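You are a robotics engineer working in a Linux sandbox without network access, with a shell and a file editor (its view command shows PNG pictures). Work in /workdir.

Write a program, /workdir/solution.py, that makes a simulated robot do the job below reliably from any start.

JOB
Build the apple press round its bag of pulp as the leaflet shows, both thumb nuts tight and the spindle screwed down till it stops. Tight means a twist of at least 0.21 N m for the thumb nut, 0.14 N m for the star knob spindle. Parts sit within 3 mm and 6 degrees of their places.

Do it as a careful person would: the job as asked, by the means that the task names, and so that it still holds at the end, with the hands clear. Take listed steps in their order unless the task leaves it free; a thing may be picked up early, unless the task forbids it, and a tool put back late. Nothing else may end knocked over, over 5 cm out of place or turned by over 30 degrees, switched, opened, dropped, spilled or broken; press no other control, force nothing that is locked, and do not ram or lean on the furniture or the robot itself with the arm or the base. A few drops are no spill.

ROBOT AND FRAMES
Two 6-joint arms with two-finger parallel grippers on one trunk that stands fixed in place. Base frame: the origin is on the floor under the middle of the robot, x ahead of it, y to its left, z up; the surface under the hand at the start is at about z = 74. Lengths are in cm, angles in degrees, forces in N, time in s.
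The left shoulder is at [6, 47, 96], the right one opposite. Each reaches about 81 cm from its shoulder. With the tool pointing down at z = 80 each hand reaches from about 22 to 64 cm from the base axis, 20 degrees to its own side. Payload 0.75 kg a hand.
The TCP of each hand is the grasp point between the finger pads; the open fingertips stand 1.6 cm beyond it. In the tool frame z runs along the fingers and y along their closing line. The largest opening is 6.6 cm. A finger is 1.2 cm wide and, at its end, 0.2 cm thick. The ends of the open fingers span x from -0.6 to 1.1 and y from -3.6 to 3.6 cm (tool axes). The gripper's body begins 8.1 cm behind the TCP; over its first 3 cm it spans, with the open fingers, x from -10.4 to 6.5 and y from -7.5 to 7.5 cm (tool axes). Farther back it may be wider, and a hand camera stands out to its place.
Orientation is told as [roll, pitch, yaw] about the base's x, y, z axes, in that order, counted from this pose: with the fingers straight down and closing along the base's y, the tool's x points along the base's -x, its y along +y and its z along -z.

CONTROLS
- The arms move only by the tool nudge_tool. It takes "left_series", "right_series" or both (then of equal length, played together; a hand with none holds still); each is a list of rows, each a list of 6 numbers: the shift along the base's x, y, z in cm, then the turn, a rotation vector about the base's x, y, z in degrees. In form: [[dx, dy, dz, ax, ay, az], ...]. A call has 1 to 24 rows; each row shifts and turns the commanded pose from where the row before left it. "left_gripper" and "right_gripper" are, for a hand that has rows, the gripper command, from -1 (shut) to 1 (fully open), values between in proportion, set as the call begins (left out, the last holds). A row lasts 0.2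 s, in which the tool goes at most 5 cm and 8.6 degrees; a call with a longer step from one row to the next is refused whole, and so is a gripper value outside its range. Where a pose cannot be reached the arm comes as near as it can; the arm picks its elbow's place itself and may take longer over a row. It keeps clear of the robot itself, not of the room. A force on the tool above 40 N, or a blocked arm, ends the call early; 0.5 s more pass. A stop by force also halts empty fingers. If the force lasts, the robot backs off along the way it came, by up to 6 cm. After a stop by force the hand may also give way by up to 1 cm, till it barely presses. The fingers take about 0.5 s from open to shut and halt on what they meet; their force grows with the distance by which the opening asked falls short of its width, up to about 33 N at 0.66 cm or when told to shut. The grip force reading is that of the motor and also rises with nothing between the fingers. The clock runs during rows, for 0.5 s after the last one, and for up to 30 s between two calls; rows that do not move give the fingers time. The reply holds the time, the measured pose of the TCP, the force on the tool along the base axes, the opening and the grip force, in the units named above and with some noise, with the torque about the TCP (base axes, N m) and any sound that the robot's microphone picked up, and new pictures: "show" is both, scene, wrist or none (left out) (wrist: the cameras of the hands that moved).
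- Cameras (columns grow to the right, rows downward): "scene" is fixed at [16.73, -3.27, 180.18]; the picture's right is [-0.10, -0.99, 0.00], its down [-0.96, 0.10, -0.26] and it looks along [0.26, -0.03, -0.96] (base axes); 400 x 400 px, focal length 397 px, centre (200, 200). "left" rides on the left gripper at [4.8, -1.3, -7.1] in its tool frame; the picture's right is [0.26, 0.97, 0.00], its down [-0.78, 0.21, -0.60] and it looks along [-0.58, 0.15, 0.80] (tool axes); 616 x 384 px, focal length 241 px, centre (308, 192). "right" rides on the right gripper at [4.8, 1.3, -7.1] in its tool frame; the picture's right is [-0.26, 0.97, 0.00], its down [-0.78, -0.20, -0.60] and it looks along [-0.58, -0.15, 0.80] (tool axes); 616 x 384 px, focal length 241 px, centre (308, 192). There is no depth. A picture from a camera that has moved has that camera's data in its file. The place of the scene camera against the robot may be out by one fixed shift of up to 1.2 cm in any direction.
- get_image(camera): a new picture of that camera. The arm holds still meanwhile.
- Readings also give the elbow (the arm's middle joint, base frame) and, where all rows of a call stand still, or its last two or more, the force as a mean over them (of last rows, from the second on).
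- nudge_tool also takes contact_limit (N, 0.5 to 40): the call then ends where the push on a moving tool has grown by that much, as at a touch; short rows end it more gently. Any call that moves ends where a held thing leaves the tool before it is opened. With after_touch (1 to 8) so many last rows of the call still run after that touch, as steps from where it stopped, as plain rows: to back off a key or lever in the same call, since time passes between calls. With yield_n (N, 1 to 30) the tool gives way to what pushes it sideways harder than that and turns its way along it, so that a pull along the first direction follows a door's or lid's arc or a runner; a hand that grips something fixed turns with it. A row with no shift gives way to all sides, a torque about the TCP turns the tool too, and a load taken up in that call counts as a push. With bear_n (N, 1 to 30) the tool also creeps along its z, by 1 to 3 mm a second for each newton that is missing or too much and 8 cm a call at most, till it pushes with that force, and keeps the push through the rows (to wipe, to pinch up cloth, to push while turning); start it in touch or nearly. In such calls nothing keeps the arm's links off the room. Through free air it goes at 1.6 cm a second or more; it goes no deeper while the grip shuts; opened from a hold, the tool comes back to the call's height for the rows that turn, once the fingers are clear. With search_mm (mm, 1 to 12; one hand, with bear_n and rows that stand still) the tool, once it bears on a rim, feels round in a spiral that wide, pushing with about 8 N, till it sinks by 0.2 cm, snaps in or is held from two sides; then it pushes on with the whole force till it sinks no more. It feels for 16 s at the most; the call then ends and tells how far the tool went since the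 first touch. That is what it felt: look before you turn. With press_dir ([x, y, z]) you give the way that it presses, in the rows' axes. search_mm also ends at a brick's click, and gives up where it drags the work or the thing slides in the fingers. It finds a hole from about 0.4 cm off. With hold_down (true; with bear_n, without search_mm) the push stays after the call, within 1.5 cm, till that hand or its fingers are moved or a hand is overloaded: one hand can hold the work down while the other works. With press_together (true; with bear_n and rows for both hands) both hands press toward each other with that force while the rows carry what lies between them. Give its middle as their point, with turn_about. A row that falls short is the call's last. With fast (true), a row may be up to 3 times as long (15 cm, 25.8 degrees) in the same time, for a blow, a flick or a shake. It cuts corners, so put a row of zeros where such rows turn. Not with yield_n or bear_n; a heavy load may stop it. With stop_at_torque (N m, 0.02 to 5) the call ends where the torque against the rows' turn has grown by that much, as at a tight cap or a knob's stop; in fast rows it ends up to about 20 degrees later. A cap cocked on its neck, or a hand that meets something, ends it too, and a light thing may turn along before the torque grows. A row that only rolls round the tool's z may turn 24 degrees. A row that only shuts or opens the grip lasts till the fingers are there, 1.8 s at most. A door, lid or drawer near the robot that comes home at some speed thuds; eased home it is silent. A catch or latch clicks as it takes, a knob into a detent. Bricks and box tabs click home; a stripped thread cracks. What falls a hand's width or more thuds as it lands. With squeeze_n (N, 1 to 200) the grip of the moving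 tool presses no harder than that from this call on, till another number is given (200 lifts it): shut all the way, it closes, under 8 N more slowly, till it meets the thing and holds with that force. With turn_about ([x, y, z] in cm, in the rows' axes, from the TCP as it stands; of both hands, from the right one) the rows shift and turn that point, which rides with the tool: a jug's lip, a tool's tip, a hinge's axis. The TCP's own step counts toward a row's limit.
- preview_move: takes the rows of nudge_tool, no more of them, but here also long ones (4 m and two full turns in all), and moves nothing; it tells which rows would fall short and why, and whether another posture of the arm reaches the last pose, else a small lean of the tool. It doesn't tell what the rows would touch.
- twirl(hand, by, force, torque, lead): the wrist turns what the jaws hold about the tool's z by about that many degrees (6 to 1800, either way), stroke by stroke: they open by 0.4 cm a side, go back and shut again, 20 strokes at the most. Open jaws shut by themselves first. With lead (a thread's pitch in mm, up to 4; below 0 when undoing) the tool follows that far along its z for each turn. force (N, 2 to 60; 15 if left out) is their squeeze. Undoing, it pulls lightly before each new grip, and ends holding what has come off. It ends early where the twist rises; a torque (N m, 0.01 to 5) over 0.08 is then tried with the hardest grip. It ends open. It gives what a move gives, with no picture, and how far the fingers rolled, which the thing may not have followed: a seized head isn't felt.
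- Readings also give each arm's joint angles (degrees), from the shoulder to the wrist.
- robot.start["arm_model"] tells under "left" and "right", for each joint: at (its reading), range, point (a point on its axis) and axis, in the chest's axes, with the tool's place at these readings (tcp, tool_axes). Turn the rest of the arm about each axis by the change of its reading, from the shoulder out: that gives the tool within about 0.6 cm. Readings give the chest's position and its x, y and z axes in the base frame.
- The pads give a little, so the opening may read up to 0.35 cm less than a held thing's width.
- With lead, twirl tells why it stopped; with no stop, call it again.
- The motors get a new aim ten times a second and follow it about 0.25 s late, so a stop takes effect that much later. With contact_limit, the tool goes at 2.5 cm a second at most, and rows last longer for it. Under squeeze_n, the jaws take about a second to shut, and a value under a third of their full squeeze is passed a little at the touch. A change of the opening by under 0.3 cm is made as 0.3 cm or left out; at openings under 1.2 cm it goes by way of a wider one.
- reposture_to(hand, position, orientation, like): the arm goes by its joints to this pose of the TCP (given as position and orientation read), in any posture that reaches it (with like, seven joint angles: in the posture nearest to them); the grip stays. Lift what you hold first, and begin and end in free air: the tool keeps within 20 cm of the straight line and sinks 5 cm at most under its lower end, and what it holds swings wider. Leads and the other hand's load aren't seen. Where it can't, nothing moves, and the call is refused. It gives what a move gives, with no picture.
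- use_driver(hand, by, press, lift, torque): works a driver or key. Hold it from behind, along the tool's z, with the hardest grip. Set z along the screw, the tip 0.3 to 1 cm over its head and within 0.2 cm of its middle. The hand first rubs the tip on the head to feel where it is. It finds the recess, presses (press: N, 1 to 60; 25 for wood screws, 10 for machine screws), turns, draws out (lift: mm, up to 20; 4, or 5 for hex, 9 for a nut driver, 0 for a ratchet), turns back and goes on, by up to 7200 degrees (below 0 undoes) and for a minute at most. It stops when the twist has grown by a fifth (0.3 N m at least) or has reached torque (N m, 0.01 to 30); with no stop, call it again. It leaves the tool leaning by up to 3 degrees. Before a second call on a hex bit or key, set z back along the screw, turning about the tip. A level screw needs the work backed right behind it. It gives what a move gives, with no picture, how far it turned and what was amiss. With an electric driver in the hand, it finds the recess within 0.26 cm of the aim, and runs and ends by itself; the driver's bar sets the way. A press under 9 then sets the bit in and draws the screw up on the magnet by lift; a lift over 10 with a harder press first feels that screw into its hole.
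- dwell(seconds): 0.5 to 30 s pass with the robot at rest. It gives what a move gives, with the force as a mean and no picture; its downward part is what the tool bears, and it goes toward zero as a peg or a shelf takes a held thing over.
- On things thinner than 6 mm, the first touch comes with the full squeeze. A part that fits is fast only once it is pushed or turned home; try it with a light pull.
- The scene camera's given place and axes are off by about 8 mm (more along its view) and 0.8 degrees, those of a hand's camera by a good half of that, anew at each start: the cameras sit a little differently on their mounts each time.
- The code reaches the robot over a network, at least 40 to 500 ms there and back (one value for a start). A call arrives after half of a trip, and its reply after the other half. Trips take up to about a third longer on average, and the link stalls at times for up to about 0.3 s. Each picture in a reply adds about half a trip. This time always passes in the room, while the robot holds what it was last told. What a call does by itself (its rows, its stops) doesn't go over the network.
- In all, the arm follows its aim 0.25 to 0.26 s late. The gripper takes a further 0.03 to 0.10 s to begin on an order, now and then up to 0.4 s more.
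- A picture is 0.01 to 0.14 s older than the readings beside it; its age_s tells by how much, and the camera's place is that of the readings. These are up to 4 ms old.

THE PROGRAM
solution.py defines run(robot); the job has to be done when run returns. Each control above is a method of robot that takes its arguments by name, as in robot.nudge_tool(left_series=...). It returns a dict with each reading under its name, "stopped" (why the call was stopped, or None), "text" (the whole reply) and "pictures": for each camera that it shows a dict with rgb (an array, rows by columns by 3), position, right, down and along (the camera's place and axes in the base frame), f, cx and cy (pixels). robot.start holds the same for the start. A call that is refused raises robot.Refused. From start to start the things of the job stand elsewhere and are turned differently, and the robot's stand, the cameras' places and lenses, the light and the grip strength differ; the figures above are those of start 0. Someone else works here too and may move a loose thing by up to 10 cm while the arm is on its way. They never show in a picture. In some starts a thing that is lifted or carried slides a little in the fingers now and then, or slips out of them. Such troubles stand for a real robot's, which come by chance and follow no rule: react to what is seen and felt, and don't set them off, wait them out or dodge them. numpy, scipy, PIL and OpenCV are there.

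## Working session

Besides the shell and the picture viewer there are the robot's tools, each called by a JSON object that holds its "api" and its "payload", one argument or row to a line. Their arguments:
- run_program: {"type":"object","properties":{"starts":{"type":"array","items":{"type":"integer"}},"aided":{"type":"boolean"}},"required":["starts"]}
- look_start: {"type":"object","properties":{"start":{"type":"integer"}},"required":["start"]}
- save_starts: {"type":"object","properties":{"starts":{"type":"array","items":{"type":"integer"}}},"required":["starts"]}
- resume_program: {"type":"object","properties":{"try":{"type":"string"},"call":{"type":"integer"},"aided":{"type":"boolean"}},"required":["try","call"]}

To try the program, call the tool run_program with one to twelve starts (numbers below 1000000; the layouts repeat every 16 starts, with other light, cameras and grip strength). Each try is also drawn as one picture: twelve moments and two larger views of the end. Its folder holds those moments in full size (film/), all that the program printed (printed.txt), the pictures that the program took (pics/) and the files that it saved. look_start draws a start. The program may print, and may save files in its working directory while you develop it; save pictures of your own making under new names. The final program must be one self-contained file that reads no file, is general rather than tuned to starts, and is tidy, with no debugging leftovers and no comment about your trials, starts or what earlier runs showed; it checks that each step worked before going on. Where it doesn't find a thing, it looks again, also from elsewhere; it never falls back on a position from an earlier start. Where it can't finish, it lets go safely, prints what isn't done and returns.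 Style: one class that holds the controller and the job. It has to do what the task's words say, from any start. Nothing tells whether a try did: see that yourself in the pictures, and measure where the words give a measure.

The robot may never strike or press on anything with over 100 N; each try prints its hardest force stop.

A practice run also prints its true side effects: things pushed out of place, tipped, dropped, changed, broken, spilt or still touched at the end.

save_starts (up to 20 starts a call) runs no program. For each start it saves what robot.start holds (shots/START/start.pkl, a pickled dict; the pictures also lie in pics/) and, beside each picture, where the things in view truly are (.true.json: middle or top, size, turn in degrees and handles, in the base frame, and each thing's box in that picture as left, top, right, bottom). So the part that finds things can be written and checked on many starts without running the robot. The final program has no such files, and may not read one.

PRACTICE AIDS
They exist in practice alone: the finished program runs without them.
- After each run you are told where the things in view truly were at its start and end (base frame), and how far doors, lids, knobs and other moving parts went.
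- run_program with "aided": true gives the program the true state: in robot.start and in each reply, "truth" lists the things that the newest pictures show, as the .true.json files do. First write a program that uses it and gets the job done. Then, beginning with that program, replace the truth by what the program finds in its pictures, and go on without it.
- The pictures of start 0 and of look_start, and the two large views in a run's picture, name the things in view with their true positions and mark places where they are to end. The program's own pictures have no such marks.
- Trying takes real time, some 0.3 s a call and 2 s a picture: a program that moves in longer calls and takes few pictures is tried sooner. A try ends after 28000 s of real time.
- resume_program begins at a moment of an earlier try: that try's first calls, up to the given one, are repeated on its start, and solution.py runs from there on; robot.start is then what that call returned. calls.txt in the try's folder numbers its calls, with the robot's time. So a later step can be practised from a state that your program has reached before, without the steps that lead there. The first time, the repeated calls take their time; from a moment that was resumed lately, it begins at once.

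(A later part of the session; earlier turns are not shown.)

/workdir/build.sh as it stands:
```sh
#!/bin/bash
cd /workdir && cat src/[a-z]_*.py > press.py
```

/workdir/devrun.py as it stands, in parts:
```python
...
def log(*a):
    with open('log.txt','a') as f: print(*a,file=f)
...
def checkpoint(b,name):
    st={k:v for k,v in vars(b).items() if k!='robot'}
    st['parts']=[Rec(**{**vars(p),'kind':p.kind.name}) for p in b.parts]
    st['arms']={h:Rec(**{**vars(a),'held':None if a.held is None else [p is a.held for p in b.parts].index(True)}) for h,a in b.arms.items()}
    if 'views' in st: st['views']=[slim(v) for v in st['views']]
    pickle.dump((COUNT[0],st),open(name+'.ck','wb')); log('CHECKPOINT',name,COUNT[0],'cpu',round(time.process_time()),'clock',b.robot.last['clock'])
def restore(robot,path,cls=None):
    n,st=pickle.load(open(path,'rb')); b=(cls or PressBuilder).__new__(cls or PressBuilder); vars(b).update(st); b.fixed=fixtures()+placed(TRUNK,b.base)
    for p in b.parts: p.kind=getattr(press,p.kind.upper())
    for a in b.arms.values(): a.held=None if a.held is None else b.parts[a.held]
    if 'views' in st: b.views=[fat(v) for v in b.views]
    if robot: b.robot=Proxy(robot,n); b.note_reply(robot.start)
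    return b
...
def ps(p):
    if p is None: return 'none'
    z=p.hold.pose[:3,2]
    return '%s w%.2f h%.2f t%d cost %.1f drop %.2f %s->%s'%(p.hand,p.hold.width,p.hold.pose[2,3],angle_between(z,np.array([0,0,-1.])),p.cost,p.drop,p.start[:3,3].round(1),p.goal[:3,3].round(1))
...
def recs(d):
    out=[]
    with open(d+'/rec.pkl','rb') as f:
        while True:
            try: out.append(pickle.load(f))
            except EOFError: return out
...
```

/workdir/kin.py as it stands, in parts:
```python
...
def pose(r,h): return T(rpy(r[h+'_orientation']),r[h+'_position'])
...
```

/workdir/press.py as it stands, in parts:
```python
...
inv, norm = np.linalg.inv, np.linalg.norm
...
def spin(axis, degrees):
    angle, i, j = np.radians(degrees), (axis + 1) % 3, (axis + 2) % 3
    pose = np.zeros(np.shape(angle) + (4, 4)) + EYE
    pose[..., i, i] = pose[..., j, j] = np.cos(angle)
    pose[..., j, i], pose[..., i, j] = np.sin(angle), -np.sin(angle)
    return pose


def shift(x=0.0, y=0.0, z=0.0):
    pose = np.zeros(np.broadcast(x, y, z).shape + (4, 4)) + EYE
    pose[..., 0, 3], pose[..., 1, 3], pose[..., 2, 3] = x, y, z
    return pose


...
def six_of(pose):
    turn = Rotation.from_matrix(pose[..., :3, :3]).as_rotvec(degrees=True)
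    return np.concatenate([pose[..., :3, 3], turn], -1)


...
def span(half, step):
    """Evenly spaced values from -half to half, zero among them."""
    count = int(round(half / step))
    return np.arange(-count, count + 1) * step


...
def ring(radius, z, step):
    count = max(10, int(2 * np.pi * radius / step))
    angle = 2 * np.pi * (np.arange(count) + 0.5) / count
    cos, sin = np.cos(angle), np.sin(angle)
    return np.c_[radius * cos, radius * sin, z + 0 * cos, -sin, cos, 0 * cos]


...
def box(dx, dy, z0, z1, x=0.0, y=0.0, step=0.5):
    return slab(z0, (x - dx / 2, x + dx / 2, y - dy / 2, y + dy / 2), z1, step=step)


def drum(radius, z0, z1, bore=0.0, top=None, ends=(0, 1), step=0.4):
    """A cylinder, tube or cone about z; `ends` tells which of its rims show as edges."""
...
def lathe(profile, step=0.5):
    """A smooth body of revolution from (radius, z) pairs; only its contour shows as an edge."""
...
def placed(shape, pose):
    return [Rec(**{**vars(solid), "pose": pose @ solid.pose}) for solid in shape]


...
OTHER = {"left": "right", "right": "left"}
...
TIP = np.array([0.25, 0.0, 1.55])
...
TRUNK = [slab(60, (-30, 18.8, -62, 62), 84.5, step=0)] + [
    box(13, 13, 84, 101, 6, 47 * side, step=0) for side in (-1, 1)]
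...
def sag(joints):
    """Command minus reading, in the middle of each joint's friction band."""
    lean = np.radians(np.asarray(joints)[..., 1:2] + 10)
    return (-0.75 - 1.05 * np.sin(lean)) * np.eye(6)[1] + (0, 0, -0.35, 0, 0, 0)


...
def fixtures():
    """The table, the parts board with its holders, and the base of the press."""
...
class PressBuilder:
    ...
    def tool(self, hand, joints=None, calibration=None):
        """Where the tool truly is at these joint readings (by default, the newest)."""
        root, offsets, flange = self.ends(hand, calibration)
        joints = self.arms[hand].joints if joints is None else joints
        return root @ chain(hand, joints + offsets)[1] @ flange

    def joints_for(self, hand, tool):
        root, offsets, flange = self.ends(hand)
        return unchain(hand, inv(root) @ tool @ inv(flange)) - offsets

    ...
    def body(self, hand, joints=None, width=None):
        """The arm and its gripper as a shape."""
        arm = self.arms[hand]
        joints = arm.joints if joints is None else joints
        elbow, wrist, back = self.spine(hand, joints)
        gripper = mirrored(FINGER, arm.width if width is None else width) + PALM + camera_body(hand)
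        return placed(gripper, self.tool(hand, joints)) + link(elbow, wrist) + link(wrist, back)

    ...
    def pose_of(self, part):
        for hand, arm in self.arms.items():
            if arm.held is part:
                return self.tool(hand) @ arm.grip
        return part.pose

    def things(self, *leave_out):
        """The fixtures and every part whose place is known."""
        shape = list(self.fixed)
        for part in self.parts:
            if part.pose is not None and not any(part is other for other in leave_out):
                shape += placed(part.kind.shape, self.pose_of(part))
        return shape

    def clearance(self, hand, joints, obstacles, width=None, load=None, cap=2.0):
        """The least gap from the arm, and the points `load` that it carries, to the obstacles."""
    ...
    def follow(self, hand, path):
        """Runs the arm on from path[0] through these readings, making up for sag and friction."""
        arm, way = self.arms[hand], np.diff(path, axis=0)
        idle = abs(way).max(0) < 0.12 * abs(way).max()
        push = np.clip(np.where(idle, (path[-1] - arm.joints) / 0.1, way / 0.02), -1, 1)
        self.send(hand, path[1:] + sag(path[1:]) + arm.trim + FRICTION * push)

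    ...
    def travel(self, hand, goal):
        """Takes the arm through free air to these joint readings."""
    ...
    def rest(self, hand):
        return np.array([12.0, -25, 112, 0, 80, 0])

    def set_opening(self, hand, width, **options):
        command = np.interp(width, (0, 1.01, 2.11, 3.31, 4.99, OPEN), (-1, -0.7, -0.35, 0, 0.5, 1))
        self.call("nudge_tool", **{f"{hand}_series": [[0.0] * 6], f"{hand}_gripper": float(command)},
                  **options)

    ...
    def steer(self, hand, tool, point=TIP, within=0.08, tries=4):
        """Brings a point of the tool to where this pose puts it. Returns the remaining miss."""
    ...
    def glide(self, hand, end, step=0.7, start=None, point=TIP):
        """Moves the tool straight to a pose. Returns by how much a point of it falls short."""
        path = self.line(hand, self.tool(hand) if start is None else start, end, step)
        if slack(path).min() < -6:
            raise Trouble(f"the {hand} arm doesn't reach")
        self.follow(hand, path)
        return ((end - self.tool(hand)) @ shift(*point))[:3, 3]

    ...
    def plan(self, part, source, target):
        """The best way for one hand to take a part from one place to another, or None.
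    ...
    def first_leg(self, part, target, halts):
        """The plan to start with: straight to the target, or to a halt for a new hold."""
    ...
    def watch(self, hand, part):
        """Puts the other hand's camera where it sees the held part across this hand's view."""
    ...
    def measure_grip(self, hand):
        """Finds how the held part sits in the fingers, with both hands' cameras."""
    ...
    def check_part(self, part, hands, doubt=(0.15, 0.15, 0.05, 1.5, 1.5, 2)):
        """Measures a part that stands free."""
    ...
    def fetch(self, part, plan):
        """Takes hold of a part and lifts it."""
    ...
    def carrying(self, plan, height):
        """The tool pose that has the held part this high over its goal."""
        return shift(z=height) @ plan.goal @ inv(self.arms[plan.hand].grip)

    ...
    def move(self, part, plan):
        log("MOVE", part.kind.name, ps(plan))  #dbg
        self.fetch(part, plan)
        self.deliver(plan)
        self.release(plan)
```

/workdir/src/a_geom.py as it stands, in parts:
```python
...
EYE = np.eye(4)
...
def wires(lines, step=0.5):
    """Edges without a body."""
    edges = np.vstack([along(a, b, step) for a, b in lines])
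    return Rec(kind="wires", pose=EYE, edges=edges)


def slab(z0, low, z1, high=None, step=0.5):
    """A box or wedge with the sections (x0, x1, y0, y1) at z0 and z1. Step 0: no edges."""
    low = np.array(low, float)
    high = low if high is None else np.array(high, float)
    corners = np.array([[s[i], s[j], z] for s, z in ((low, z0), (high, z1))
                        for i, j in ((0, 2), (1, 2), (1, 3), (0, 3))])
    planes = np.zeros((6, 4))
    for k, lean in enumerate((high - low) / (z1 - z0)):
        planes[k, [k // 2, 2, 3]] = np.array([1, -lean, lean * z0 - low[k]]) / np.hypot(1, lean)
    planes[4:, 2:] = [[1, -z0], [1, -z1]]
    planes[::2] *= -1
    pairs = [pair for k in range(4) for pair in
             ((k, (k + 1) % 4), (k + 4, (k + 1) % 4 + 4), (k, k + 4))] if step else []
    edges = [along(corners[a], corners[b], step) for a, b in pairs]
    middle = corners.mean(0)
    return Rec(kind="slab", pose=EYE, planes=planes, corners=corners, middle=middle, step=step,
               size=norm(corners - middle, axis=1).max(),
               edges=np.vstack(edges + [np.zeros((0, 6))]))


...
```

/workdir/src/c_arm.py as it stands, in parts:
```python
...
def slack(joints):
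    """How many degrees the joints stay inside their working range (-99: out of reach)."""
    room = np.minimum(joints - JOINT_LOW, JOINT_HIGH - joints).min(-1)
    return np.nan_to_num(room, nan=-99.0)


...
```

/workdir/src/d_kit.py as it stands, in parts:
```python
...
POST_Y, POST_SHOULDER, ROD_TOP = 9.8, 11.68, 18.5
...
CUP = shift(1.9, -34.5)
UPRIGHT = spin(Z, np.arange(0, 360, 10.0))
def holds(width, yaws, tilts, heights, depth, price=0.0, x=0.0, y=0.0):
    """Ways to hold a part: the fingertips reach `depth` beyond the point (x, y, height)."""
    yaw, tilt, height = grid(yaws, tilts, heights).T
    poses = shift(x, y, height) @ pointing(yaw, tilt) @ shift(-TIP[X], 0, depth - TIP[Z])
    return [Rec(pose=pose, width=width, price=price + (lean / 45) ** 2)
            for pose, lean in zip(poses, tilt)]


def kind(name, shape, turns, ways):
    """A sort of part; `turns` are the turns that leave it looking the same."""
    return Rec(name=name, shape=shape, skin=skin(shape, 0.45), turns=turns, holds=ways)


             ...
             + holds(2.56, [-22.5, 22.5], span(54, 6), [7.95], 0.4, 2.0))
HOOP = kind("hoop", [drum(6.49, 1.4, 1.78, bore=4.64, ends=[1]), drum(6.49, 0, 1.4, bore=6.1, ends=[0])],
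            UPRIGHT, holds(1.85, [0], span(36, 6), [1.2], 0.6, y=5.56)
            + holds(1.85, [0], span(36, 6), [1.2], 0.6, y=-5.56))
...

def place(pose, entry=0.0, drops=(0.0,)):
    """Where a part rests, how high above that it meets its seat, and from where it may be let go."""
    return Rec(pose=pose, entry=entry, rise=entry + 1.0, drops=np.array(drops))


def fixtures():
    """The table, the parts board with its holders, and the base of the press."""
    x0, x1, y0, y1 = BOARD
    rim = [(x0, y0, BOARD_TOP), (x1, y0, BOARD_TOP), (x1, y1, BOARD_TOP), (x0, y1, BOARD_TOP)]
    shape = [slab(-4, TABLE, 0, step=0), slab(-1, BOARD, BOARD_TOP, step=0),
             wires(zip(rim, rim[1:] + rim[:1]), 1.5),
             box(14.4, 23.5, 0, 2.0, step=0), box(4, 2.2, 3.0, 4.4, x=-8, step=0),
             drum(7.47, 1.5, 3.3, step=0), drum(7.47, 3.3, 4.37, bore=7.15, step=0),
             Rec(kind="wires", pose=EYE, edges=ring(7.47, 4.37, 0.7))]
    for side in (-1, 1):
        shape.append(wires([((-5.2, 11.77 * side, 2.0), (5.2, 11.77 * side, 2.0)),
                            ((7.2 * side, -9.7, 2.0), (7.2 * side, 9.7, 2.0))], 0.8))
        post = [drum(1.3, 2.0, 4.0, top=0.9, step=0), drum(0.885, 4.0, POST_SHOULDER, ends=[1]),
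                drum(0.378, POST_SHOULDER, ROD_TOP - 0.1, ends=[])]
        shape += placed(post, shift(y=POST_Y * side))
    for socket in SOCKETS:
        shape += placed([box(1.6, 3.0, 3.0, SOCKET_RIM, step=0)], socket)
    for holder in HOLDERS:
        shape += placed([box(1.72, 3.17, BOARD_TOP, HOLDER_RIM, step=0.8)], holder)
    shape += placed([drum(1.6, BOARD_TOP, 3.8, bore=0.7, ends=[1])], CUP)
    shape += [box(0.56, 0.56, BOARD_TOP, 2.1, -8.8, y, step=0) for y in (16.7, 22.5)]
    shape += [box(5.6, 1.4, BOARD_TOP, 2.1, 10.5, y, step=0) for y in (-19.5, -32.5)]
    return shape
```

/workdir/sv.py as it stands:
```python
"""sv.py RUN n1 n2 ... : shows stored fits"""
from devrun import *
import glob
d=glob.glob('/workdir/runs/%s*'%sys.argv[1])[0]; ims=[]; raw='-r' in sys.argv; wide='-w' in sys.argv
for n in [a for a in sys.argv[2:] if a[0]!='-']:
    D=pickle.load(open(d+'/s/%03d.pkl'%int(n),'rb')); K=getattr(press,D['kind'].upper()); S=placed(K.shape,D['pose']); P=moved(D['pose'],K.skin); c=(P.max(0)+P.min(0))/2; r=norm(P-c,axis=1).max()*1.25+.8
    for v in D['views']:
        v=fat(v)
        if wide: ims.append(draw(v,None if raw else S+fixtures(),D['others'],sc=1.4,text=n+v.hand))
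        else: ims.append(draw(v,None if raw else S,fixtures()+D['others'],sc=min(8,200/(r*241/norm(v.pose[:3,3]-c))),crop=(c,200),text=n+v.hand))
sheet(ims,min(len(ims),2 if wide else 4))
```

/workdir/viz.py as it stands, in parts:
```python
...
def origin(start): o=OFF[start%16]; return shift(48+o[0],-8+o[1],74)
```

View /workdir/v/m.png

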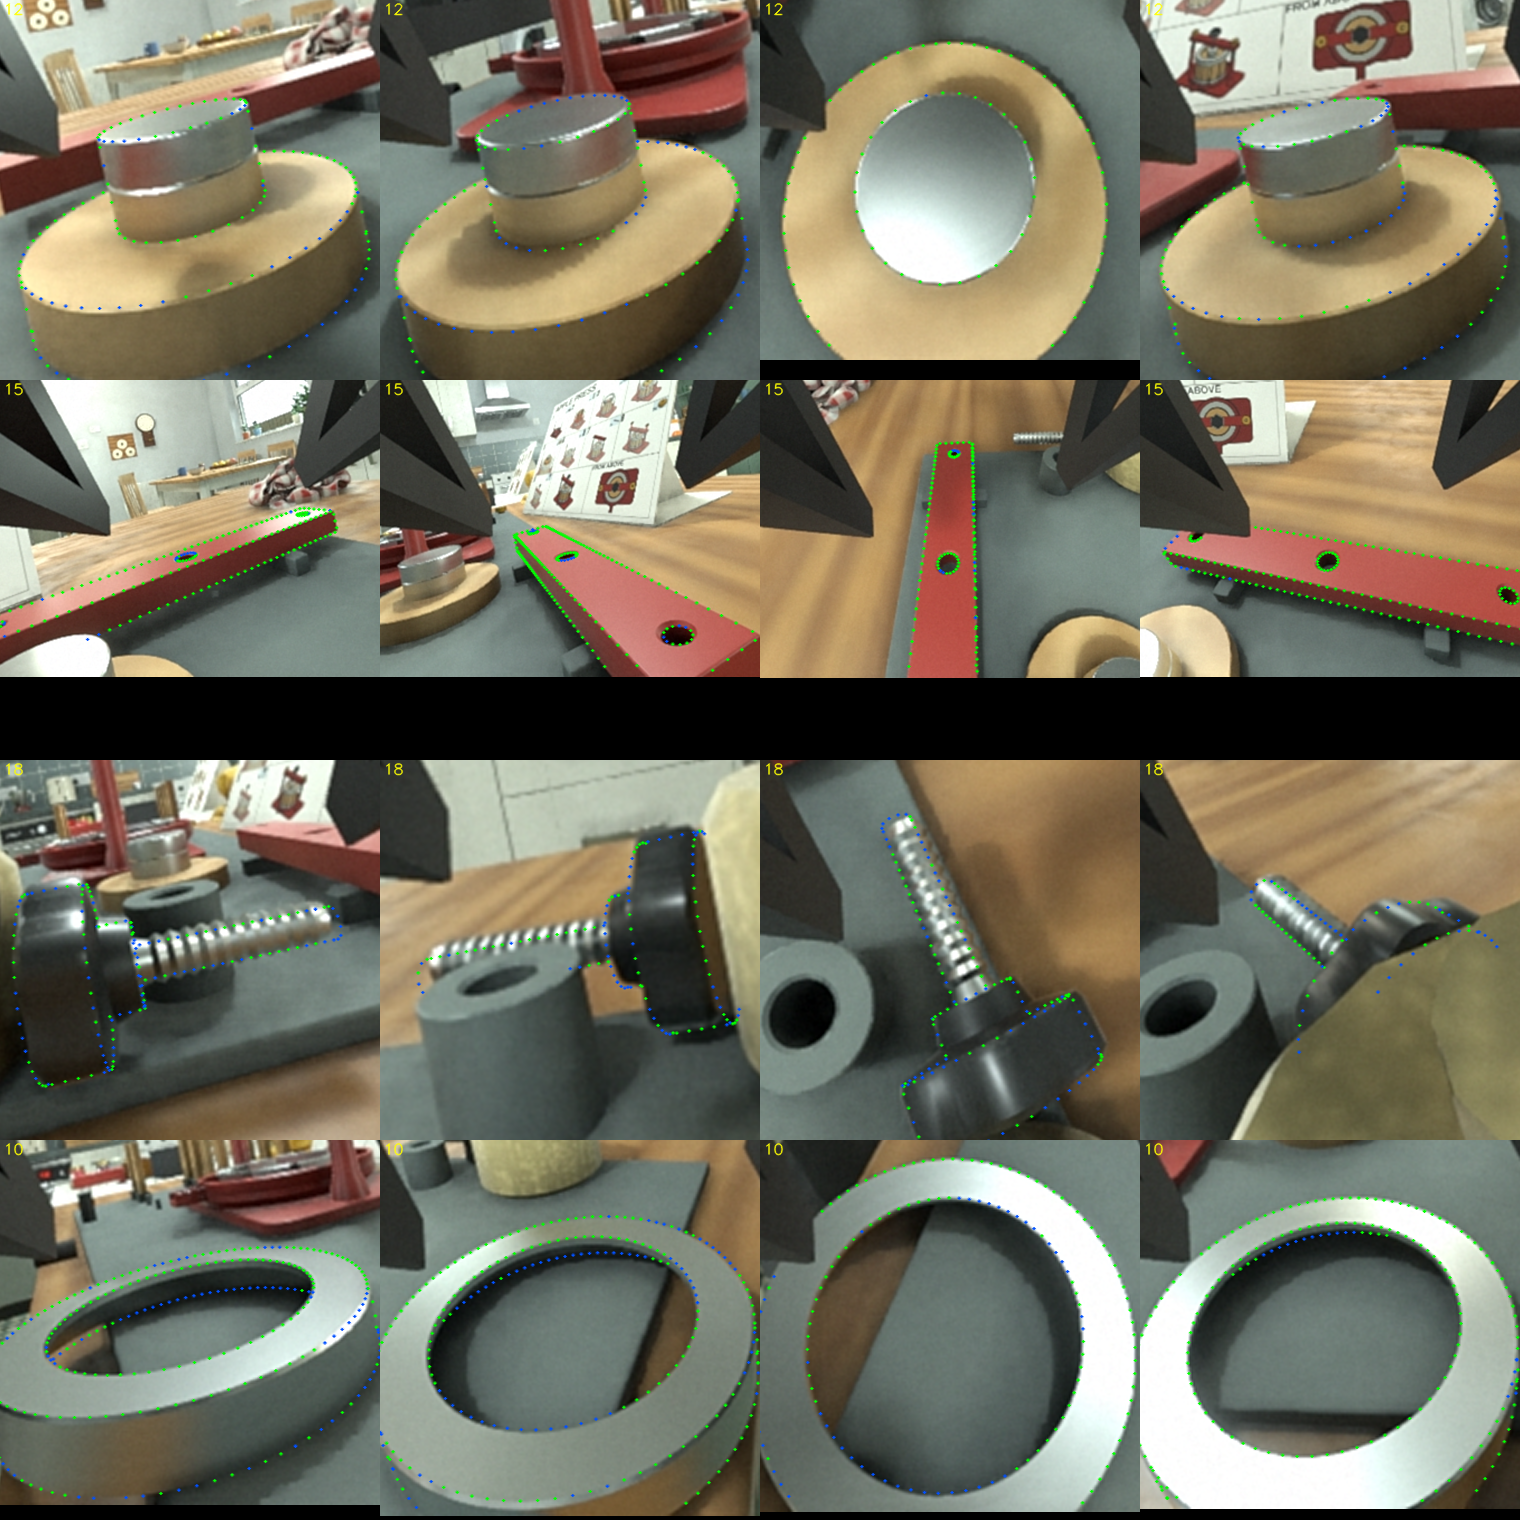

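```bash
cd /workdir && python - <<'E'
s=open('src/d_kit.py').read()
a=s.index('HOOP = kind('); b=s.index('def place(')
s=s[:a]+'''HOOP = kind("hoop", [drum(6.43, 1.4, 1.8, bore=4.66, ends=[1]), drum(6.48, 0, 1.4, ends=[0]),
                     drum(6.48, 0, 1.7, bore=6.1, step=0)],
            UPRIGHT, holds(1.82, [0], span(36, 6), [1.2], 0.6, y=5.57)
            + holds(1.82, [0], span(36, 6), [1.2], 0.6, y=-5.57))
HOOP.shape[1].bore = 6.1
BAG = kind("bag", lathe([(3.7, 0), (4.2, 0.7), (4.2, 4.9), (3.3, 5.6), (1.0, 6.0)])
           + [drum(0.95, 6.0, 8.05, top=1.285, ends=[1])], UPRIGHT,
           holds(2.35, [0], span(42, 6), [7.2], 0.6))
PLATE = kind("plate", [drum(4.28, 0, 1.48), drum(1.99, 1.48, 3.87, ends=[1])], UPRIGHT,
             holds(4.0, [0], span(42, 6), [3.1], 0.7))
SLEEVE = kind("sleeve", [drum(0.87, 0, 3.59, bore=0.42, step=0.25)],
              np.vstack([UPRIGHT, shift(z=3.59) @ spin(X, 180) @ UPRIGHT]),
              holds(1.76, [0], span(78, 6), [2.3], 0.45))
BEAM = kind("beam", [box(3.18, 22.58, 0, 1.58)] + [
    Rec(kind="wires", pose=shift(y=y), edges=ring(r, 1.58, 0.25))
    for y, r in ((-POST_Y, 0.43), (0, 0.62), (POST_Y, 0.43))], UPRIGHT[::18],
    holds(3.2, [90], span(42, 6), [0.9], 0.55))
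NUT = kind("nut", [drum(1.455, 0.62, 1.7, bore=0.37, step=0.25),
                   drum(0.79, 0, 0.62, ends=[0], step=0.25)],
           UPRIGHT, holds(2.95, [0], span(42, 6), [1.15], 0.5))
SPINDLE = kind("spindle", [drum(0.47, 0, 5.2, ends=[0], step=0.25), drum(1.08, 5.2, 6.2, ends=[0]),
                           drum(2.22, 6.2, 7.7)], UPRIGHT,
               holds(4.3, [0], span(78, 6), [6.95], 0.6))


'''+s[b:]
open('src/d_kit.py','w').write(s)
E
./build.sh; cat > t8.py <<'E'
from devrun import *
b=restore(None,'runs/025_start0/plate.ck'); b.parts[12].pose=shift(.2,0,9.3)
halts=[place(shift(x,y,.85),.3) for x,y in ((-14.5,-4),(-14,-10),(-14.5,4))]
b.parts[18].pose=shift(-2.4,-38.1,3.12)@spin(Y,-90)@shift(z=-7.7)
for p in b.parts[13:]: p.place=place(p.pose,.5)
for k,T in ((13,place(shift(0,POST_Y,11.68),6.82,(0,1,2))),(14,place(shift(0,-POST_Y,11.68),6.82,(0,1,2))),(15,place(shift(z=15.28),3.22)),(16,place(shift(0,POST_Y,18.2),.3)),(17,place(shift(0,-POST_Y,18.2),.3)),(18,place(shift(0,0,16.5),.4))):
    p=b.parts[k]; pl=b.first_leg(p,T,halts if k<18 else [place(CUP@shift(z=.85),3)]); o=ps(pl)
    if pl and pl.target is not T: p.pose=pl.goal; o+=' || '+ps(b.plan(p,pl.target,T))
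    print(p.kind.name,o); p.pose=T.pose
E
python t8.py
```

```text
sleeve left w1.76 h3.41 t24 cost 1.5 drop 0.00 [-16.5  20.4   0.8]->[ 0.   9.8 11.7]
sleeve right w1.76 h2.63 t60 cost 5.3 drop 0.00 [-22.1   5.7   0.9]->[ 0.  -9.8 11.7]
beam right w3.20 h1.93 t18 cost 1.3 drop 0.00 [ 10.5 -26.    2.1]->[ 0.   0.  15.3]
nut left w2.95 h2.01 t24 cost 2.1 drop 0.00 [-15.6  43.2   0. ]->[ 0.   9.8 18.2]
nut left w2.95 h2.23 t12 cost 4.5 drop 0.00 [12.2 31.5  0.8]->[-14.5   4.    0.8] || right w2.95 h2.22 t6 cost 0.8 drop 0.00 [-14.5   4.    0.8]->[ 0.  -9.8 18.2]
spindle right w4.30 h7.77 t48 cost 3.0 drop 0.00 [  5.3 -38.1   3.1]->[ 0.   0.  16.5]
```

```bash
cd /workdir && python - <<'E'
s=open('src/d_kit.py').read()
s=s.replace('''drum(6.48, 0, 1.4, ends=[0]),
                     drum(6.48, 0, 1.7, bore=6.1, step=0)],''','''rim(6.48, 0),
                     drum(6.48, 0, 1.7, bore=6.1, step=0)],''').replace('HOOP.shape[1].bore = 6.1\n','')
s=s.replace('''[
    Rec(kind="wires", pose=shift(y=y), edges=ring(r, 1.58, 0.25))
    for y, r in ((-POST_Y, 0.43), (0, 0.62), (POST_Y, 0.43))], UPRIGHT[::18],''','''[
    rim(r, 1.58, y, 0.25) for y, r in ((-POST_Y, 0.43), (0, 0.62), (POST_Y, 0.43))], UPRIGHT[::18],''')
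s=s.replace('Rec(kind="wires", pose=EYE, edges=ring(7.47, 4.37, 0.7))','rim(7.47, 4.37, step=0.7)')
s=s.replace('''    rim = [(x0''','''    corners = [(x0''').replace('wires(zip(rim, rim[1:] + rim[:1]), 1.5)','wires(zip(corners, corners[1:] + corners[:1]), 1.5)')
open('src/d_kit.py','w').write(s)
s=open('src/a_geom.py').read()
s=s.replace('''def slab(z0''','''def rim(radius, z, y=0.0, step=0.4):
    """A round edge without a body."""
    return Rec(kind="wires", pose=shift(y=y), edges=ring(radius, z, step))


def slab(z0''')
open('src/a_geom.py','w').write(s)
E
./build.sh; cat > solution.py <<'E'
import sys; sys.path.insert(0,'/workdir')
from devrun import *
@guard
def run(robot):
    b=restore(robot,'/workdir/runs/025_start0/plate.ck'); b.parts[12].pose=shift(.2,0,9.3)
    b.parts[18].pose=shift(-2.4,-38.1,3.12)@spin(Y,-90)@shift(z=-7.7)
    for p in b.parts[13:]: p.place=place(p.pose,.5)
    for k,T in ((13,place(shift(0,POST_Y,11.68),6.82,(0,1,2))),(14,place(shift(0,-POST_Y,11.68),6.82,(0,1,2))),(15,place(shift(z=15.28),3.22))):
        p=b.parts[k]
        for _ in range(2):
            pl=b.plan(p,p.place,T)
            try: b.move(p,pl); break
            except Trouble as e:
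                log(e)
                if 'left the tool' not in str(e): raise
                b.arms[pl.hand].held=None
        checkpoint(b,p.kind.name+str(k))
E
```

```text
(no output)
```

{"api": "resume_program", "payload": {
  "try": "025_start0",
  "call": 727
}}

```text
start 0: the program ran to its end; ended at 1320 s after 115 calls; force stops 0; side effects: none; picture: runs/028_start0/film.png
truly, at the start (base frame, cm): stave middle [56.5, 26.0, 79.1], turned -90.0 degrees; stave middle [56.5, 20.2, 79.1], turned -90.0 degrees; stave middle [56.5, 14.4, 79.1], turned -90.0 degrees; stave middle [56.5, 8.6, 79.1], turned -90.0 degrees; stave middle [48.0, 26.0, 79.1], turned -90.0 degrees; stave middle [48.0, 20.2, 79.1], turned -90.0 degrees; stave middle [48.0, 14.4, 79.1], turned -90.0 degrees; stave middle [48.0, 8.6, 79.1], turned -90.0 degrees; stave middle [39.5, 26.0, 79.1], turned -90.0 degrees; stave middle [39.5, 20.2, 79.1], turned -90.0 degrees; steel hoop middle [32.5, -29.8, 75.8], turned 12.0 degrees; apple pulp bag middle [41.0, -44.1, 78.9], turned -95.0 degrees; pressing plate middle [50.5, -27.0, 76.8], turned -90.0 degrees; cross beam middle [58.5, -34.0, 76.9], turned -90.0 degrees; black sleeve middle [31.5, 12.4, 76.7], turned 36.0 degrees; black sleeve middle [27.7, -2.3, 74.8], turned -91.0 degrees
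truly, at the end (base frame, cm): stave middle [53.0, -9.7, 81.7], turned -109.0 degrees; stave middle [53.0, -6.4, 81.7], turned -73.0 degrees; stave middle [51.1, -12.3, 81.7], turned -144.0 degrees; stave middle [51.1, -3.7, 81.7], turned -37.0 degrees; stave middle [47.9, -13.3, 81.7], turned 179.0 degrees; stave middle [48.0, -2.7, 81.7], turned -1.0 degrees; stave middle [44.8, -3.7, 81.7], turned -144.0 degrees; stave middle [43.0, -9.6, 81.7], turned -72.0 degrees; stave middle [42.9, -6.3, 81.7], turned 72.0 degrees; steel hoop middle [48.0, -8.0, 85.5], turned 42.0 degrees; apple pulp bag middle [48.0, -8.1, 81.5], turned -54.0 degrees; pressing plate middle [44.2, -29.9, 76.8], turned -90.0 degrees; cross beam middle [48.1, -8.1, 90.1], turned -90.0 degrees; black sleeve middle [47.9, 1.9, 87.5], turned 116.0 degrees; black sleeve middle [48.0, -17.8, 87.5], turned -75.0 degrees; thumb nut middle [32.4, 35.2, 74.8], turned 23.0 degrees
```

```bash
cd /workdir; ./lg 1000 | grep -v -e '^  fix' | cut -c1-150
```

```text
/workdir/runs/028_start0
MOVE sleeve left w1.76 h3.41 t24 cost 1.5 drop 0.00 [-16.5  20.4   0.8]->[ 0.   9.8 11.7]
part [-0.04 -0.02 -0.01 -0.98  0.53 -0.  ] 0.72 71
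  [s1 call 731]
at [-0.06  0.08 -0.11] [ 0.01  0.01 -0.02] shut 1.68 1.76 [-0.01 -0.03  0.02]
lift [-0.04  0.02 -0.09] 1.68 [-0.6  1.3 -4.1]
watch namespace(cost=np.float64(2.7460866156740833), index=np.int64(391)) (array([-1.59, 18.98, -8.84]), np.float64(-0.18935053547767797))
grip [-0.02  0.03 -0.09 -0.04  0.93  0.02] 0.71 117
  [s2 call 748]
enter [0. 0. 0.] [ 0.   -0.03 -0.17] [ 1.5 -2.4  1.1]
grip [ 0.02  0.    0.07  0.41  1.62 -0.19] 0.75 98
  [s3 call 756]
seat [-0.09  0.11  0.12] [ 1.3 -1.6  2.2]
part [-0.01  0.03 -0.03 -0.65 -0.55  0.  ] 0.78 120
  [s4 call 760]
CHECKPOINT sleeve13 760 cpu 2 clock 1191.3
MOVE sleeve right w1.76 h2.63 t60 cost 5.3 drop 0.00 [-22.1   5.7   0.9]->[ 0.  -9.8 11.7]
part [ 0.01 -0.   -0.   -0.    0.   -0.43] 0.65 65
  [s5 call 769]
at [-0.14 -0.09 -0.16] [-0.1  -0.26 -0.2 ] shut 1.6 1.76 [0.16 0.31 0.23]
lift [-0.06  0.    0.08] 1.6 [ 5.8  9.4 -4.6]
watch namespace(cost=np.float64(4.799263076799097), index=np.int64(132)) (array([ -5.47, -24.3 ,  -2.13]), np.float64(0.12026787098143261))
grip [-0.09 -0.35  0.01  1.06  0.9   1.08] 0.78 96
  [s6 call 789]
enter [0. 0. 0.] [ 0.05 -0.1  -0.03] [0.9 1.7 2.8]
grip [-0.04  0.    0.03 -0.22 -0.33 -0.38] 0.75 81
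  [s7 call 795]
seat [0.01 0.02 0.05] [-1.7 -1.2  2.7]
part [ 0.03  0.01 -0.01 -0.47 -0.65 -0.  ] 0.81 112
  [s8 call 799]
CHECKPOINT sleeve14 799 cpu 5 clock 1253.8
MOVE beam right w3.20 h1.93 t18 cost 1.3 drop 0.00 [ 10.5 -26.    2.1]->[ 0.   0.  15.3]
part [ 0.04 -0.19  0.01  0.12 -0.06 -0.07] 0.83 98
  [s9 call 805]
at [-0.01  0.01 -0.19] [-0.01  0.01 -0.19] shut 3.16 3.2 [0.06 0.01 0.18]
lift [0.26 0.16 0.72] 3.16 [ 6.1  0.4 -8.8]
watch namespace(cost=np.float64(2.8182623096905934), index=np.int64(301)) (array([ 14.86, -11.92,  -8.84]), np.float64(0.02617428382065261))
grip [-0.26 -0.07  0.11  0.31 -0.42 -0.05] 0.75 274
  [s10 call 827]
enter [0. 0. 0.] [ 0.07 -0.03  0.28] [ 4.5  3.5 -1.6]
grip [-0.04  0.02 -0.06 -0.72  0.17  0.28] 0.73 256
  [s11 call 835]
seat [-0.06 -0.02  0.36] [ 1.   1.1 -0.7]
grip [ 0.01 -0.   -0.01  0.07  0.54 -0.03] 0.75 257
  [s12 call 838]
seat [ 0.   -0.    0.03] [6.1 4.5 5.3]
part [ 0.06 -0.01  0.   -0.11 -0.3   0.15] 0.78 282
  [s13 call 842]
CHECKPOINT beam15 842 cpu 9 clock 1319.3
END calls 842 wall 88 cpu 9
```

```bash
cd /workdir && cat > rr.py <<'E'
"""rr.py RUN ck t0 t1 [hand]: recorded sends"""
from devrun import *
import glob
d=glob.glob('runs/%s*'%sys.argv[1])[0]
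b=restore(None,glob.glob(d+'/'+sys.argv[2]+'.ck')[0] if '/' not in sys.argv[2] else sys.argv[2])
for r in recs(d):
    if r[0]!='send' or not float(sys.argv[3])<r[7]<float(sys.argv[4]) or (len(sys.argv)>5 and r[1]!=sys.argv[5]): continue
    _,h,a0,aims,j0,j1,trim,clock,held,f=r
    print(h[0],round(clock,1),int(held),len(aims),'tip',(b.tool(h,j1)@shift(*TIP))[:3,3],'j',j1.round(1),'aim-j',aims[-1]-j1-sag(j1),'f',f)
E
python rr.py 028 sleeve14 1205 1225 right; python sv.py 028 5 6 8 13
```

```text
r 1205.3 0 6 tip [-3.96  3.63 42.02] j [ 34.4  26.6  43.1  41.3  80.4 -53.6] aim-j [ 0.25 -0.96  1.16  0.49 -0.9   0.02] f [10.8  6.7  5.7]
r 1209.9 0 14 tip [-24.74   5.89   4.92] j [  59.    46.4   72.1   25.9   76.5 -128.7] aim-j [ 0.18  1.28  0.06  0.16  0.32 -0.27] f [1.5 1.2 2. ]
r 1211.9 0 7 tip [-18.23   5.71   3.78] j [  53.1   55.4   56.7   23.8   85.  -131. ] aim-j [-0.27  1.03 -0.4   0.01 -0.06 -0.18] f [-6.6 -8.7  1.6]
r 1214.1 0 1 tip [-18.59   5.72   3.09] j [  53.5   55.5   57.8   23.8   83.6 -130.8] aim-j [ 0.26  1.23  0.39  0.37 -0.06  0.15] f [1.3 2.3 1.9]
r 1215.0 0 1 tip [-18.65   5.75   2.81] j [  53.5   55.8   57.8   23.9   83.3 -130.7] aim-j [-0.05  0.9   0.89  0.5  -0.32 -0.11] f [1.3 2.2 1.6]
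r 1215.8 0 1 tip [-18.73   5.74   2.8 ] j [  53.5   55.7   58.    24.1   83.3 -130.7] aim-j [-0.27  0.3   0.8   0.43 -0.31 -0.11] f [1.7 2.1 0.7]
r 1216.7 0 1 tip [-18.83   5.61   2.43] j [  53.5   55.8   58.8   24.2   82.6 -130.7] aim-j [-0.26  0.24  0.19  0.34  0.26 -0.1 ] f [ 4.   7.  -1.2]
r 1218.2 0 4 tip [-19.87   5.75   0.62] j [  54.4   56.5   61.1   24.8   79.3 -131.5] aim-j [ 0.3   0.83  1.01  0.36 -0.4  -0.43] f [2.5 2.1 1.7]
r 1219.0 0 1 tip [-19.94   5.69   0.62] j [  54.5   56.4   61.4   24.8   79.3 -131.5] aim-j [ 0.26  0.36  0.5   0.23 -0.09 -0.06] f [ 1.3  1.7 -0.2]
r 1220.1 0 1 tip [-20.13   5.51   0.34] j [  54.6   56.5   61.8   24.7   79.2 -131.5] aim-j [ 0.2   0.84  0.28  0.28 -0.18 -0.13] f [-5.  -7.3  3.1]
r 1220.9 0 1 tip [-19.91   5.93   0.65] j [  54.5   56.6   60.8   24.9   79.4 -131.5] aim-j [-0.26 -0.74  0.34  0.25 -0.5  -0.2 ] f [-1.3 -1.6 -2.2]
r 1223.2 1 3 tip [-19.96   5.66   1.87] j [  54.5   54.7   62.    24.6   80.  -130.7] aim-j [-0.07 -0.61  0.48  0.14  0.28 -0.05] f [ 5.8  9.4 -4.6]
```

View /workdir/v/m.png

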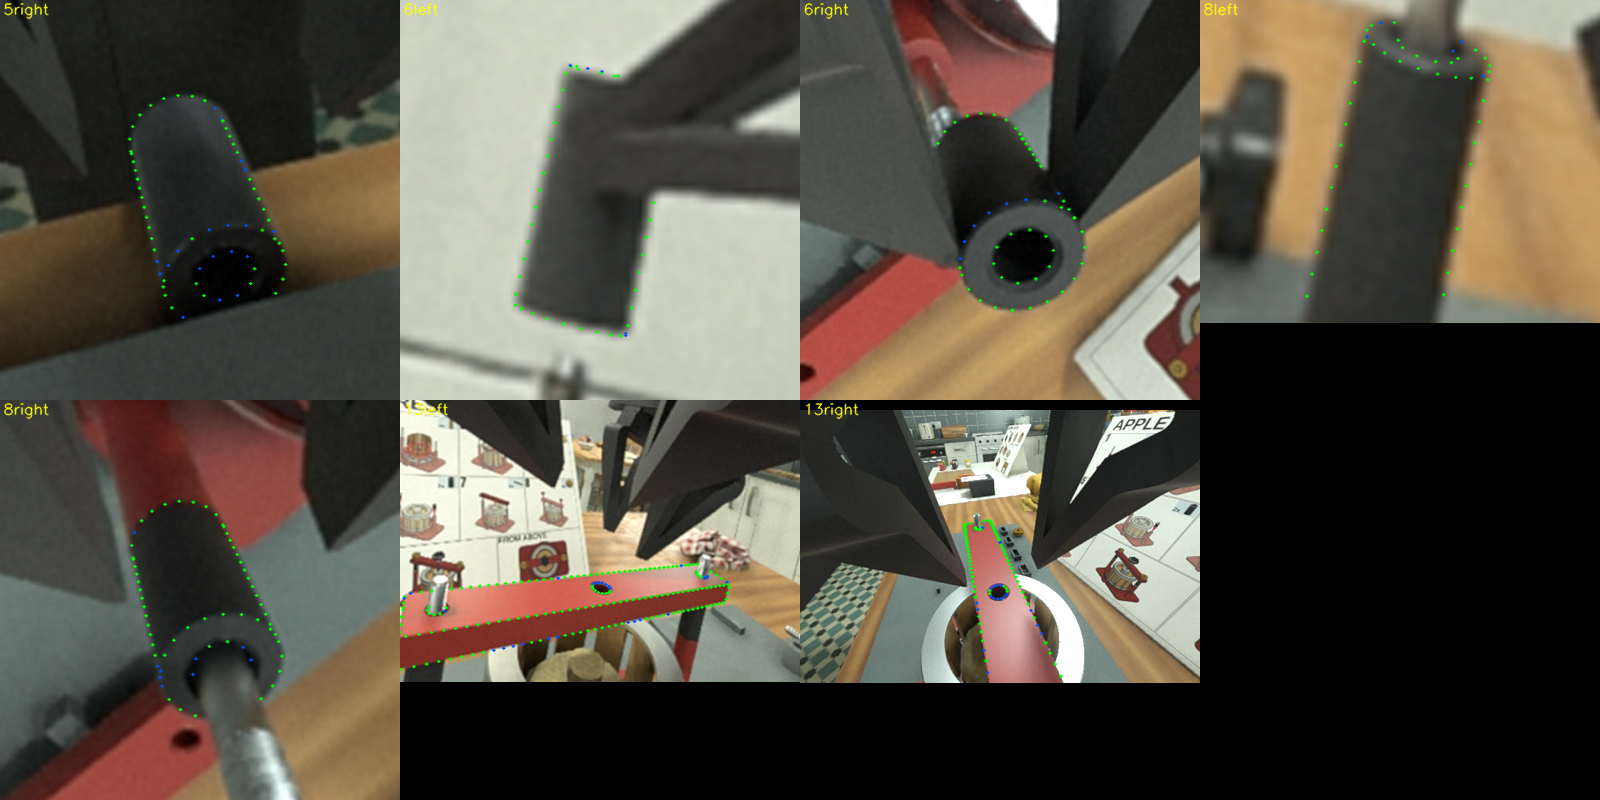

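```bash
cd /workdir && cat > exp1.py <<'E'
from devrun import *
def arcs(b,hand,part,pose,holds):
    A=np.arange(180,-180,-6.); best=None; things=b.things(part)+b.body(OTHER[hand])
    for hold in holds:
        J=b.joints_for(hand,shift(*pose[:3,3])@spin(Z,A)@hold.pose); ok=(slack(J)>3)&(J[:,2]>42)
        if ok.any(): ok[ok]=b.clearance(hand,J[ok],things,hold.width+1.2,cap=.5)>.15
        ok[1:]&=abs(np.diff(J,axis=0)).max(1)<25
        run=0
        for i in range(len(A)):
            run=run+1 if ok[i] else 0
            if run>1 and (best is None or run*6-20*hold.price>best.v): best=Rec(v=run*6-20*hold.price,hold=hold,A=A[i-run+1:i+1])
    return best
def twist(b,hand,p):
    arm=b.arms[hand]; return (arm.torque+np.cross(b.tool(hand)[:3,3]-p,arm.force)/100)[2]
def heading(T): return np.degrees(np.arctan2(T[1,1],T[0,1]))-90
E
cat > t8.py <<'E'
from exp1 import *
b=restore(None,'runs/028_start0/beam15.ck')
for a in b.arms: b.arms[a].joints=b.rest(a)
for st in (0,1,2,4,9):
  b.base=inv(origin(st)); b.fixed=fixtures()+placed(TRUNK,b.base)
  for hand,k,P in (('left',16,shift(0,9.8,16.9)),('right',16,shift(0,9.8,16.9)),('right',17,shift(0,-9.8,16.9)),('right',18,shift(0,0,16.5)),('left',18,shift(0,0,16.5))):
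    p=b.parts[k]; o=[]
    for t in range(0,61,6):
        r=arcs(b,hand,p,P,holds(2.95,[0],[t],[1.15],.5) if k<18 else holds(4.3,[0],[t],[6.95],.6)); o.append(0 if r is None else int(r.A[0]-r.A[-1]))
    print(st,hand,P[:3,3],o)
E
python t8.py
```

```text
0 left [ 0.   9.8 16.9] [0, 0, 42, 102, 120, 126, 138, 138, 60, 60, 60]
0 right [ 0.   9.8 16.9] [0, 0, 0, 0, 0, 12, 60, 78, 90, 36, 36]
0 right [ 0.  -9.8 16.9] [300, 300, 264, 228, 216, 204, 198, 90, 78, 78, 84]
0 right [ 0.   0.  16.5] [0, 0, 0, 54, 96, 114, 126, 126, 138, 54, 54]
0 left [ 0.   0.  16.5] [0, 0, 0, 0, 0, 0, 24, 54, 78, 90, 30]
1 left [ 0.   9.8 16.9] [288, 288, 270, 234, 216, 204, 198, 96, 78, 78, 78]
1 right [ 0.   9.8 16.9] [0, 0, 0, 0, 0, 0, 0, 0, 0, 0, 12]
1 right [ 0.  -9.8 16.9] [0, 0, 42, 102, 120, 126, 138, 138, 54, 60, 60]
1 right [ 0.   0.  16.5] [0, 0, 0, 0, 0, 0, 30, 60, 78, 90, 30]
1 left [ 0.   0.  16.5] [0, 0, 0, 54, 90, 114, 126, 126, 138, 54, 54]
2 left [ 0.   9.8 16.9] [0, 0, 0, 0, 60, 84, 102, 108, 120, 42, 42]
2 right [ 0.   9.8 16.9] [0, 0, 0, 0, 0, 0, 0, 36, 60, 72, 24]
2 right [ 0.  -9.8 16.9] [0, 90, 138, 150, 156, 162, 162, 162, 66, 66, 66]
2 right [ 0.   0.  16.5] [0, 0, 0, 0, 0, 60, 84, 96, 108, 48, 42]
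2 left [ 0.   0.  16.5] [0, 0, 0, 0, 0, 0, 0, 0, 36, 60, 24]
4 left [ 0.   9.8 16.9] [0, 0, 18, 90, 114, 126, 138, 138, 54, 54, 60]
4 right [ 0.   9.8 16.9] [0, 0, 0, 0, 0, 0, 0, 0, 0, 30, 12]
4 right [ 0.  -9.8 16.9] [0, 0, 0, 90, 114, 126, 132, 138, 60, 54, 60]
4 right [ 0.   0.  16.5] [0, 0, 0, 0, 0, 0, 30, 66, 78, 90, 36]
4 left [ 0.   0.  16.5] [0, 0, 0, 0, 0, 0, 30, 66, 78, 90, 36]
9 left [ 0.   9.8 16.9] [0, 0, 0, 90, 114, 126, 132, 138, 60, 54, 54]
9 right [ 0.   9.8 16.9] [0, 0, 42, 102, 114, 126, 138, 138, 54, 60, 60]
9 right [ 0.  -9.8 16.9] [300, 300, 300, 300, 300, 300, 288, 120, 108, 102, 108]
9 right [ 0.   0.  16.5] [294, 276, 222, 204, 198, 192, 186, 186, 84, 78, 78]
9 left [ 0.   0.  16.5] [0, 0, 0, 0, 0, 0, 0, 42, 66, 78, 30]
```

```bash
cd /workdir && cat > solution.py <<'E'
import sys; sys.path.insert(0,'/workdir')
from exp1 import *
@guard
def run(robot):
    b=restore(robot,'/workdir/runs/028_start0/beam15.ck')
    NUT.holds=holds(2.95,[0],[30],[1.15],.5)
    p=b.parts[16]; T=place(shift(0,POST_Y,18.3),.2); pl=b.plan(p,p.place,T); log(ps(pl))
    b.fetch(p,pl); h=pl.hand; arm=b.arms[h]
    b.travel(h,b.joints_for(h,b.carrying(pl,1.2))); b.watch(h,p)
    b.steer(h,b.carrying(pl,1.),arm.grip[:3,3],.2); b.measure_grip(h)
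    b.steer(h,b.carrying(pl,.7),arm.grip[:3,3])
    log('down',b.glide(h,b.carrying(pl,-.2),.3,b.carrying(pl,.7),arm.grip[:3,3]),arm.force)
    b.measure_grip(h); log('nut',six_of(b.pose_of(p)))
    checkpoint(b,'onrod')
    R=arcs(b,h,p,T.pose,NUT.holds); A=R.A; log(A)
    z=b.pose_of(p)[2,3]; ax=np.array([0,POST_Y,19.])
    def path(A,z,hold): return b.joints_for(h,shift(0,POST_Y,z)@spin(Z,A)@hold)
    a0=six_of(pl.goal)[5]; hold=inv(arm.grip)
    b.follow(h,path(np.linspace(a0,A[0],12),z-.1,hold)); log('ccw',six_of(b.pose_of(p)),arm.force)
    b.measure_grip(h); hold=inv(arm.grip)
    b.follow(h,path(A,z-.2,hold)); log('cw',six_of(b.pose_of(p)),arm.force,twist(b,h,ax))
    b.measure_grip(h); log('nut',six_of(b.pose_of(p)))
    checkpoint(b,'stroke1')
    p.pose=b.pose_of(p); arm.held=None
    for k in range(5):
        b.set_opening(h,4.3)
        b.follow(h,path(A[::-1],p.pose[2,3],R.hold.pose))
        b.check_part(p,['right',h],(.1,.1,.2,2,2,.1)); log('NUT',six_of(p.pose))
        b.set_opening(h,0,squeeze_n=15); w=arm.width
        b.follow(h,path(A,p.pose[2,3]-.1,R.hold.pose)); log('cw',w,arm.width,six_of(b.tool(h)@inv(R.hold.pose)),arm.force,twist(b,h,ax))
E
```

```text
(no output)
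```

{"api": "resume_program", "payload": {
  "try": "028_start0",
  "call": 842
}}

```text
start 0: the program ran to its end; ended at 1437 s after 65 calls; force stops 0; side effects: press nut0 is still touched; picture: runs/029_start0/film.png
truly, at the start (base frame, cm): stave middle [56.5, 26.0, 79.1], turned -90.0 degrees; stave middle [56.5, 20.2, 79.1], turned -90.0 degrees; stave middle [56.5, 14.4, 79.1], turned -90.0 degrees; stave middle [56.5, 8.6, 79.1], turned -90.0 degrees; stave middle [48.0, 26.0, 79.1], turned -90.0 degrees; stave middle [48.0, 20.2, 79.1], turned -90.0 degrees; stave middle [48.0, 14.4, 79.1], turned -90.0 degrees; stave middle [48.0, 8.6, 79.1], turned -90.0 degrees; stave middle [39.5, 26.0, 79.1], turned -90.0 degrees; stave middle [39.5, 20.2, 79.1], turned -90.0 degrees; steel hoop middle [32.5, -29.8, 75.8], turned 12.0 degrees; apple pulp bag middle [41.0, -44.1, 78.9], turned -95.0 degrees; pressing plate middle [50.5, -27.0, 76.8], turned -90.0 degrees; cross beam middle [58.5, -34.0, 76.9], turned -90.0 degrees; black sleeve middle [31.5, 12.4, 76.7], turned 36.0 degrees; black sleeve middle [27.7, -2.3, 74.8], turned -91.0 degrees
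truly, at the end (base frame, cm): stave middle [53.0, -9.7, 81.7], turned -109.0 degrees; stave middle [53.0, -6.4, 81.7], turned -73.0 degrees; stave middle [51.1, -3.7, 81.7], turned -37.0 degrees; stave middle [43.0, -9.6, 81.7], turned -72.0 degrees; stave middle [42.9, -6.3, 81.7], turned 72.0 degrees; steel hoop middle [48.0, -8.0, 85.5], turned 42.0 degrees; apple pulp bag middle [48.0, -8.1, 81.5], turned -54.0 degrees; pressing plate middle [44.2, -29.9, 76.8], turned -90.0 degrees; cross beam middle [48.0, -8.1, 90.1], turned -90.0 degrees; black sleeve middle [47.9, 1.9, 87.5], turned 116.0 degrees; thumb nut middle [48.0, 1.8, 92.3], turned -163.0 degrees; thumb nut middle [60.1, 23.5, 75.7], turned 80.0 degrees; press base middle [46.6, -8.0, 83.7], turned -90.0 degrees; press parts board middle [46.0, -8.0, 75.9], turned -90.0 degrees; press leaflet middle [77.8, -1.3, 87.3], turned -79.0 degrees
```

```bash
cd /workdir; ./lg 1000 | grep -v -e '^  fix' | cut -c1-150
```

```text
/workdir/runs/029_start0
left w2.95 h2.18 t30 cost 2.3 drop 0.00 [-15.6  43.2   0. ]->[ 0.   9.8 18.3]
part [-0.02  0.   -0.01 -0.01  0.5   0.  ] 0.73 75
  [s1 call 847]
at [-0.03  0.01 -0.05] [-0.03  0.01 -0.05] shut 2.81 2.95 [ 0.05 -0.02  0.02]
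lift [-0.19 -0.04 -0.2 ] 2.81 [ 3.  -1.1 -5.2]
watch namespace(cost=np.float64(2.532782838341205), index=np.int64(386)) (array([ -1.55,  17.16, -12.01]), np.float64(-0.170262257768783))
grip [-0.01  0.06  0.05 -0.49  0.45  0.25] 0.76 123
  [s2 call 866]
down [ 0.06 -0.08  0.03] [ 1.  -2.1  1.9]
grip [-0.05  0.01  0.    0.23 -0.18 -0.15] 0.74 117
  [s3 call 871]
nut [ -0.08   9.85  18.08  -0.48   0.06 -49.63]
CHECKPOINT onrod 871 cpu 2 clock 1365.9
[   6.    0.   -6.  -12.  -18.  -24.  -30.  -36.  -42.  -48.  -54.  -60.  -66.  -72.  -78.  -84.  -90.  -96. -102.]
ccw [-0.02  9.84 18.08 -0.33 -0.07  5.71] [-6.6  9.9 -1.9]
grip [ 0.04 -0.01  0.01 -0.53  0.35  0.32] 0.79 85
  [s4 call 874]
cw [   0.01    9.78   17.62    0.67   -0.2  -102.16] [-9.7  7.1 -4.2] 0.1468788415167164
grip [-0.01  0.04  0.03 -0.14  0.8   0.04] 0.79 116
  [s5 call 877]
nut [   0.      9.8    17.61    1.45    0.3  -102.15]
CHECKPOINT stroke1 877 cpu 3 clock 1375.3
part [-0.03  0.01  0.01 -0.52  1.44  0.  ] 0.77 101
  [s6 call 881]
NUT [  -0.03    9.81   17.61   -0.2     0.87 -102.16]
cw 2.92 2.92 [  -0.05    9.61   17.8     0.38   -0.67 -101.63] [-9.6  7.3  0.8] 0.1010701250586773
part [-0.01  0.   -0.04 -0.12  0.17  0.  ] 0.76 103
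  [s7 call 887]
NUT [  -0.04    9.82   17.57   -0.44    0.89 -102.16]
cw 2.85 2.73 [  -0.03    9.71   17.72    0.46   -0.46 -101.99] [-10.7   8.8  -0.1] 0.13364219324423005
part [-0.01 -0.04 -0.04 -0.85 -0.18  0.  ] 0.78 101
  [s8 call 893]
NUT [  -0.04    9.78   17.53   -0.89   -0.01 -102.17]
cw 2.92 2.92 [  -0.04    9.56   17.53    0.33   -0.3  -101.9 ] [-9.5  6.5  0. ] 0.09673361796273243
part [-0.02  0.03 -0.03  0.64  0.23 -0.  ] 0.77 101
  [s9 call 899]
NUT [  -0.06    9.8    17.5    -0.64    0.73 -102.16]
cw 2.81 2.73 [  -0.07    9.48   17.65    0.33   -0.32 -102.21] [-11.2   6.9  -0.7] 0.1162421244607892
part [ 0.01 -0.01 -0.05 -0.18 -0.1   0.  ] 0.77 101
  [s10 call 905]
NUT [  -0.04    9.8    17.46   -0.68    0.49 -102.16]
cw 2.92 2.92 [  -0.03    9.63   17.55    0.35   -0.16 -101.95] [-10.5   8.5  -0.8] 0.10477384411072617
END calls 907 wall 74 cpu 5
```

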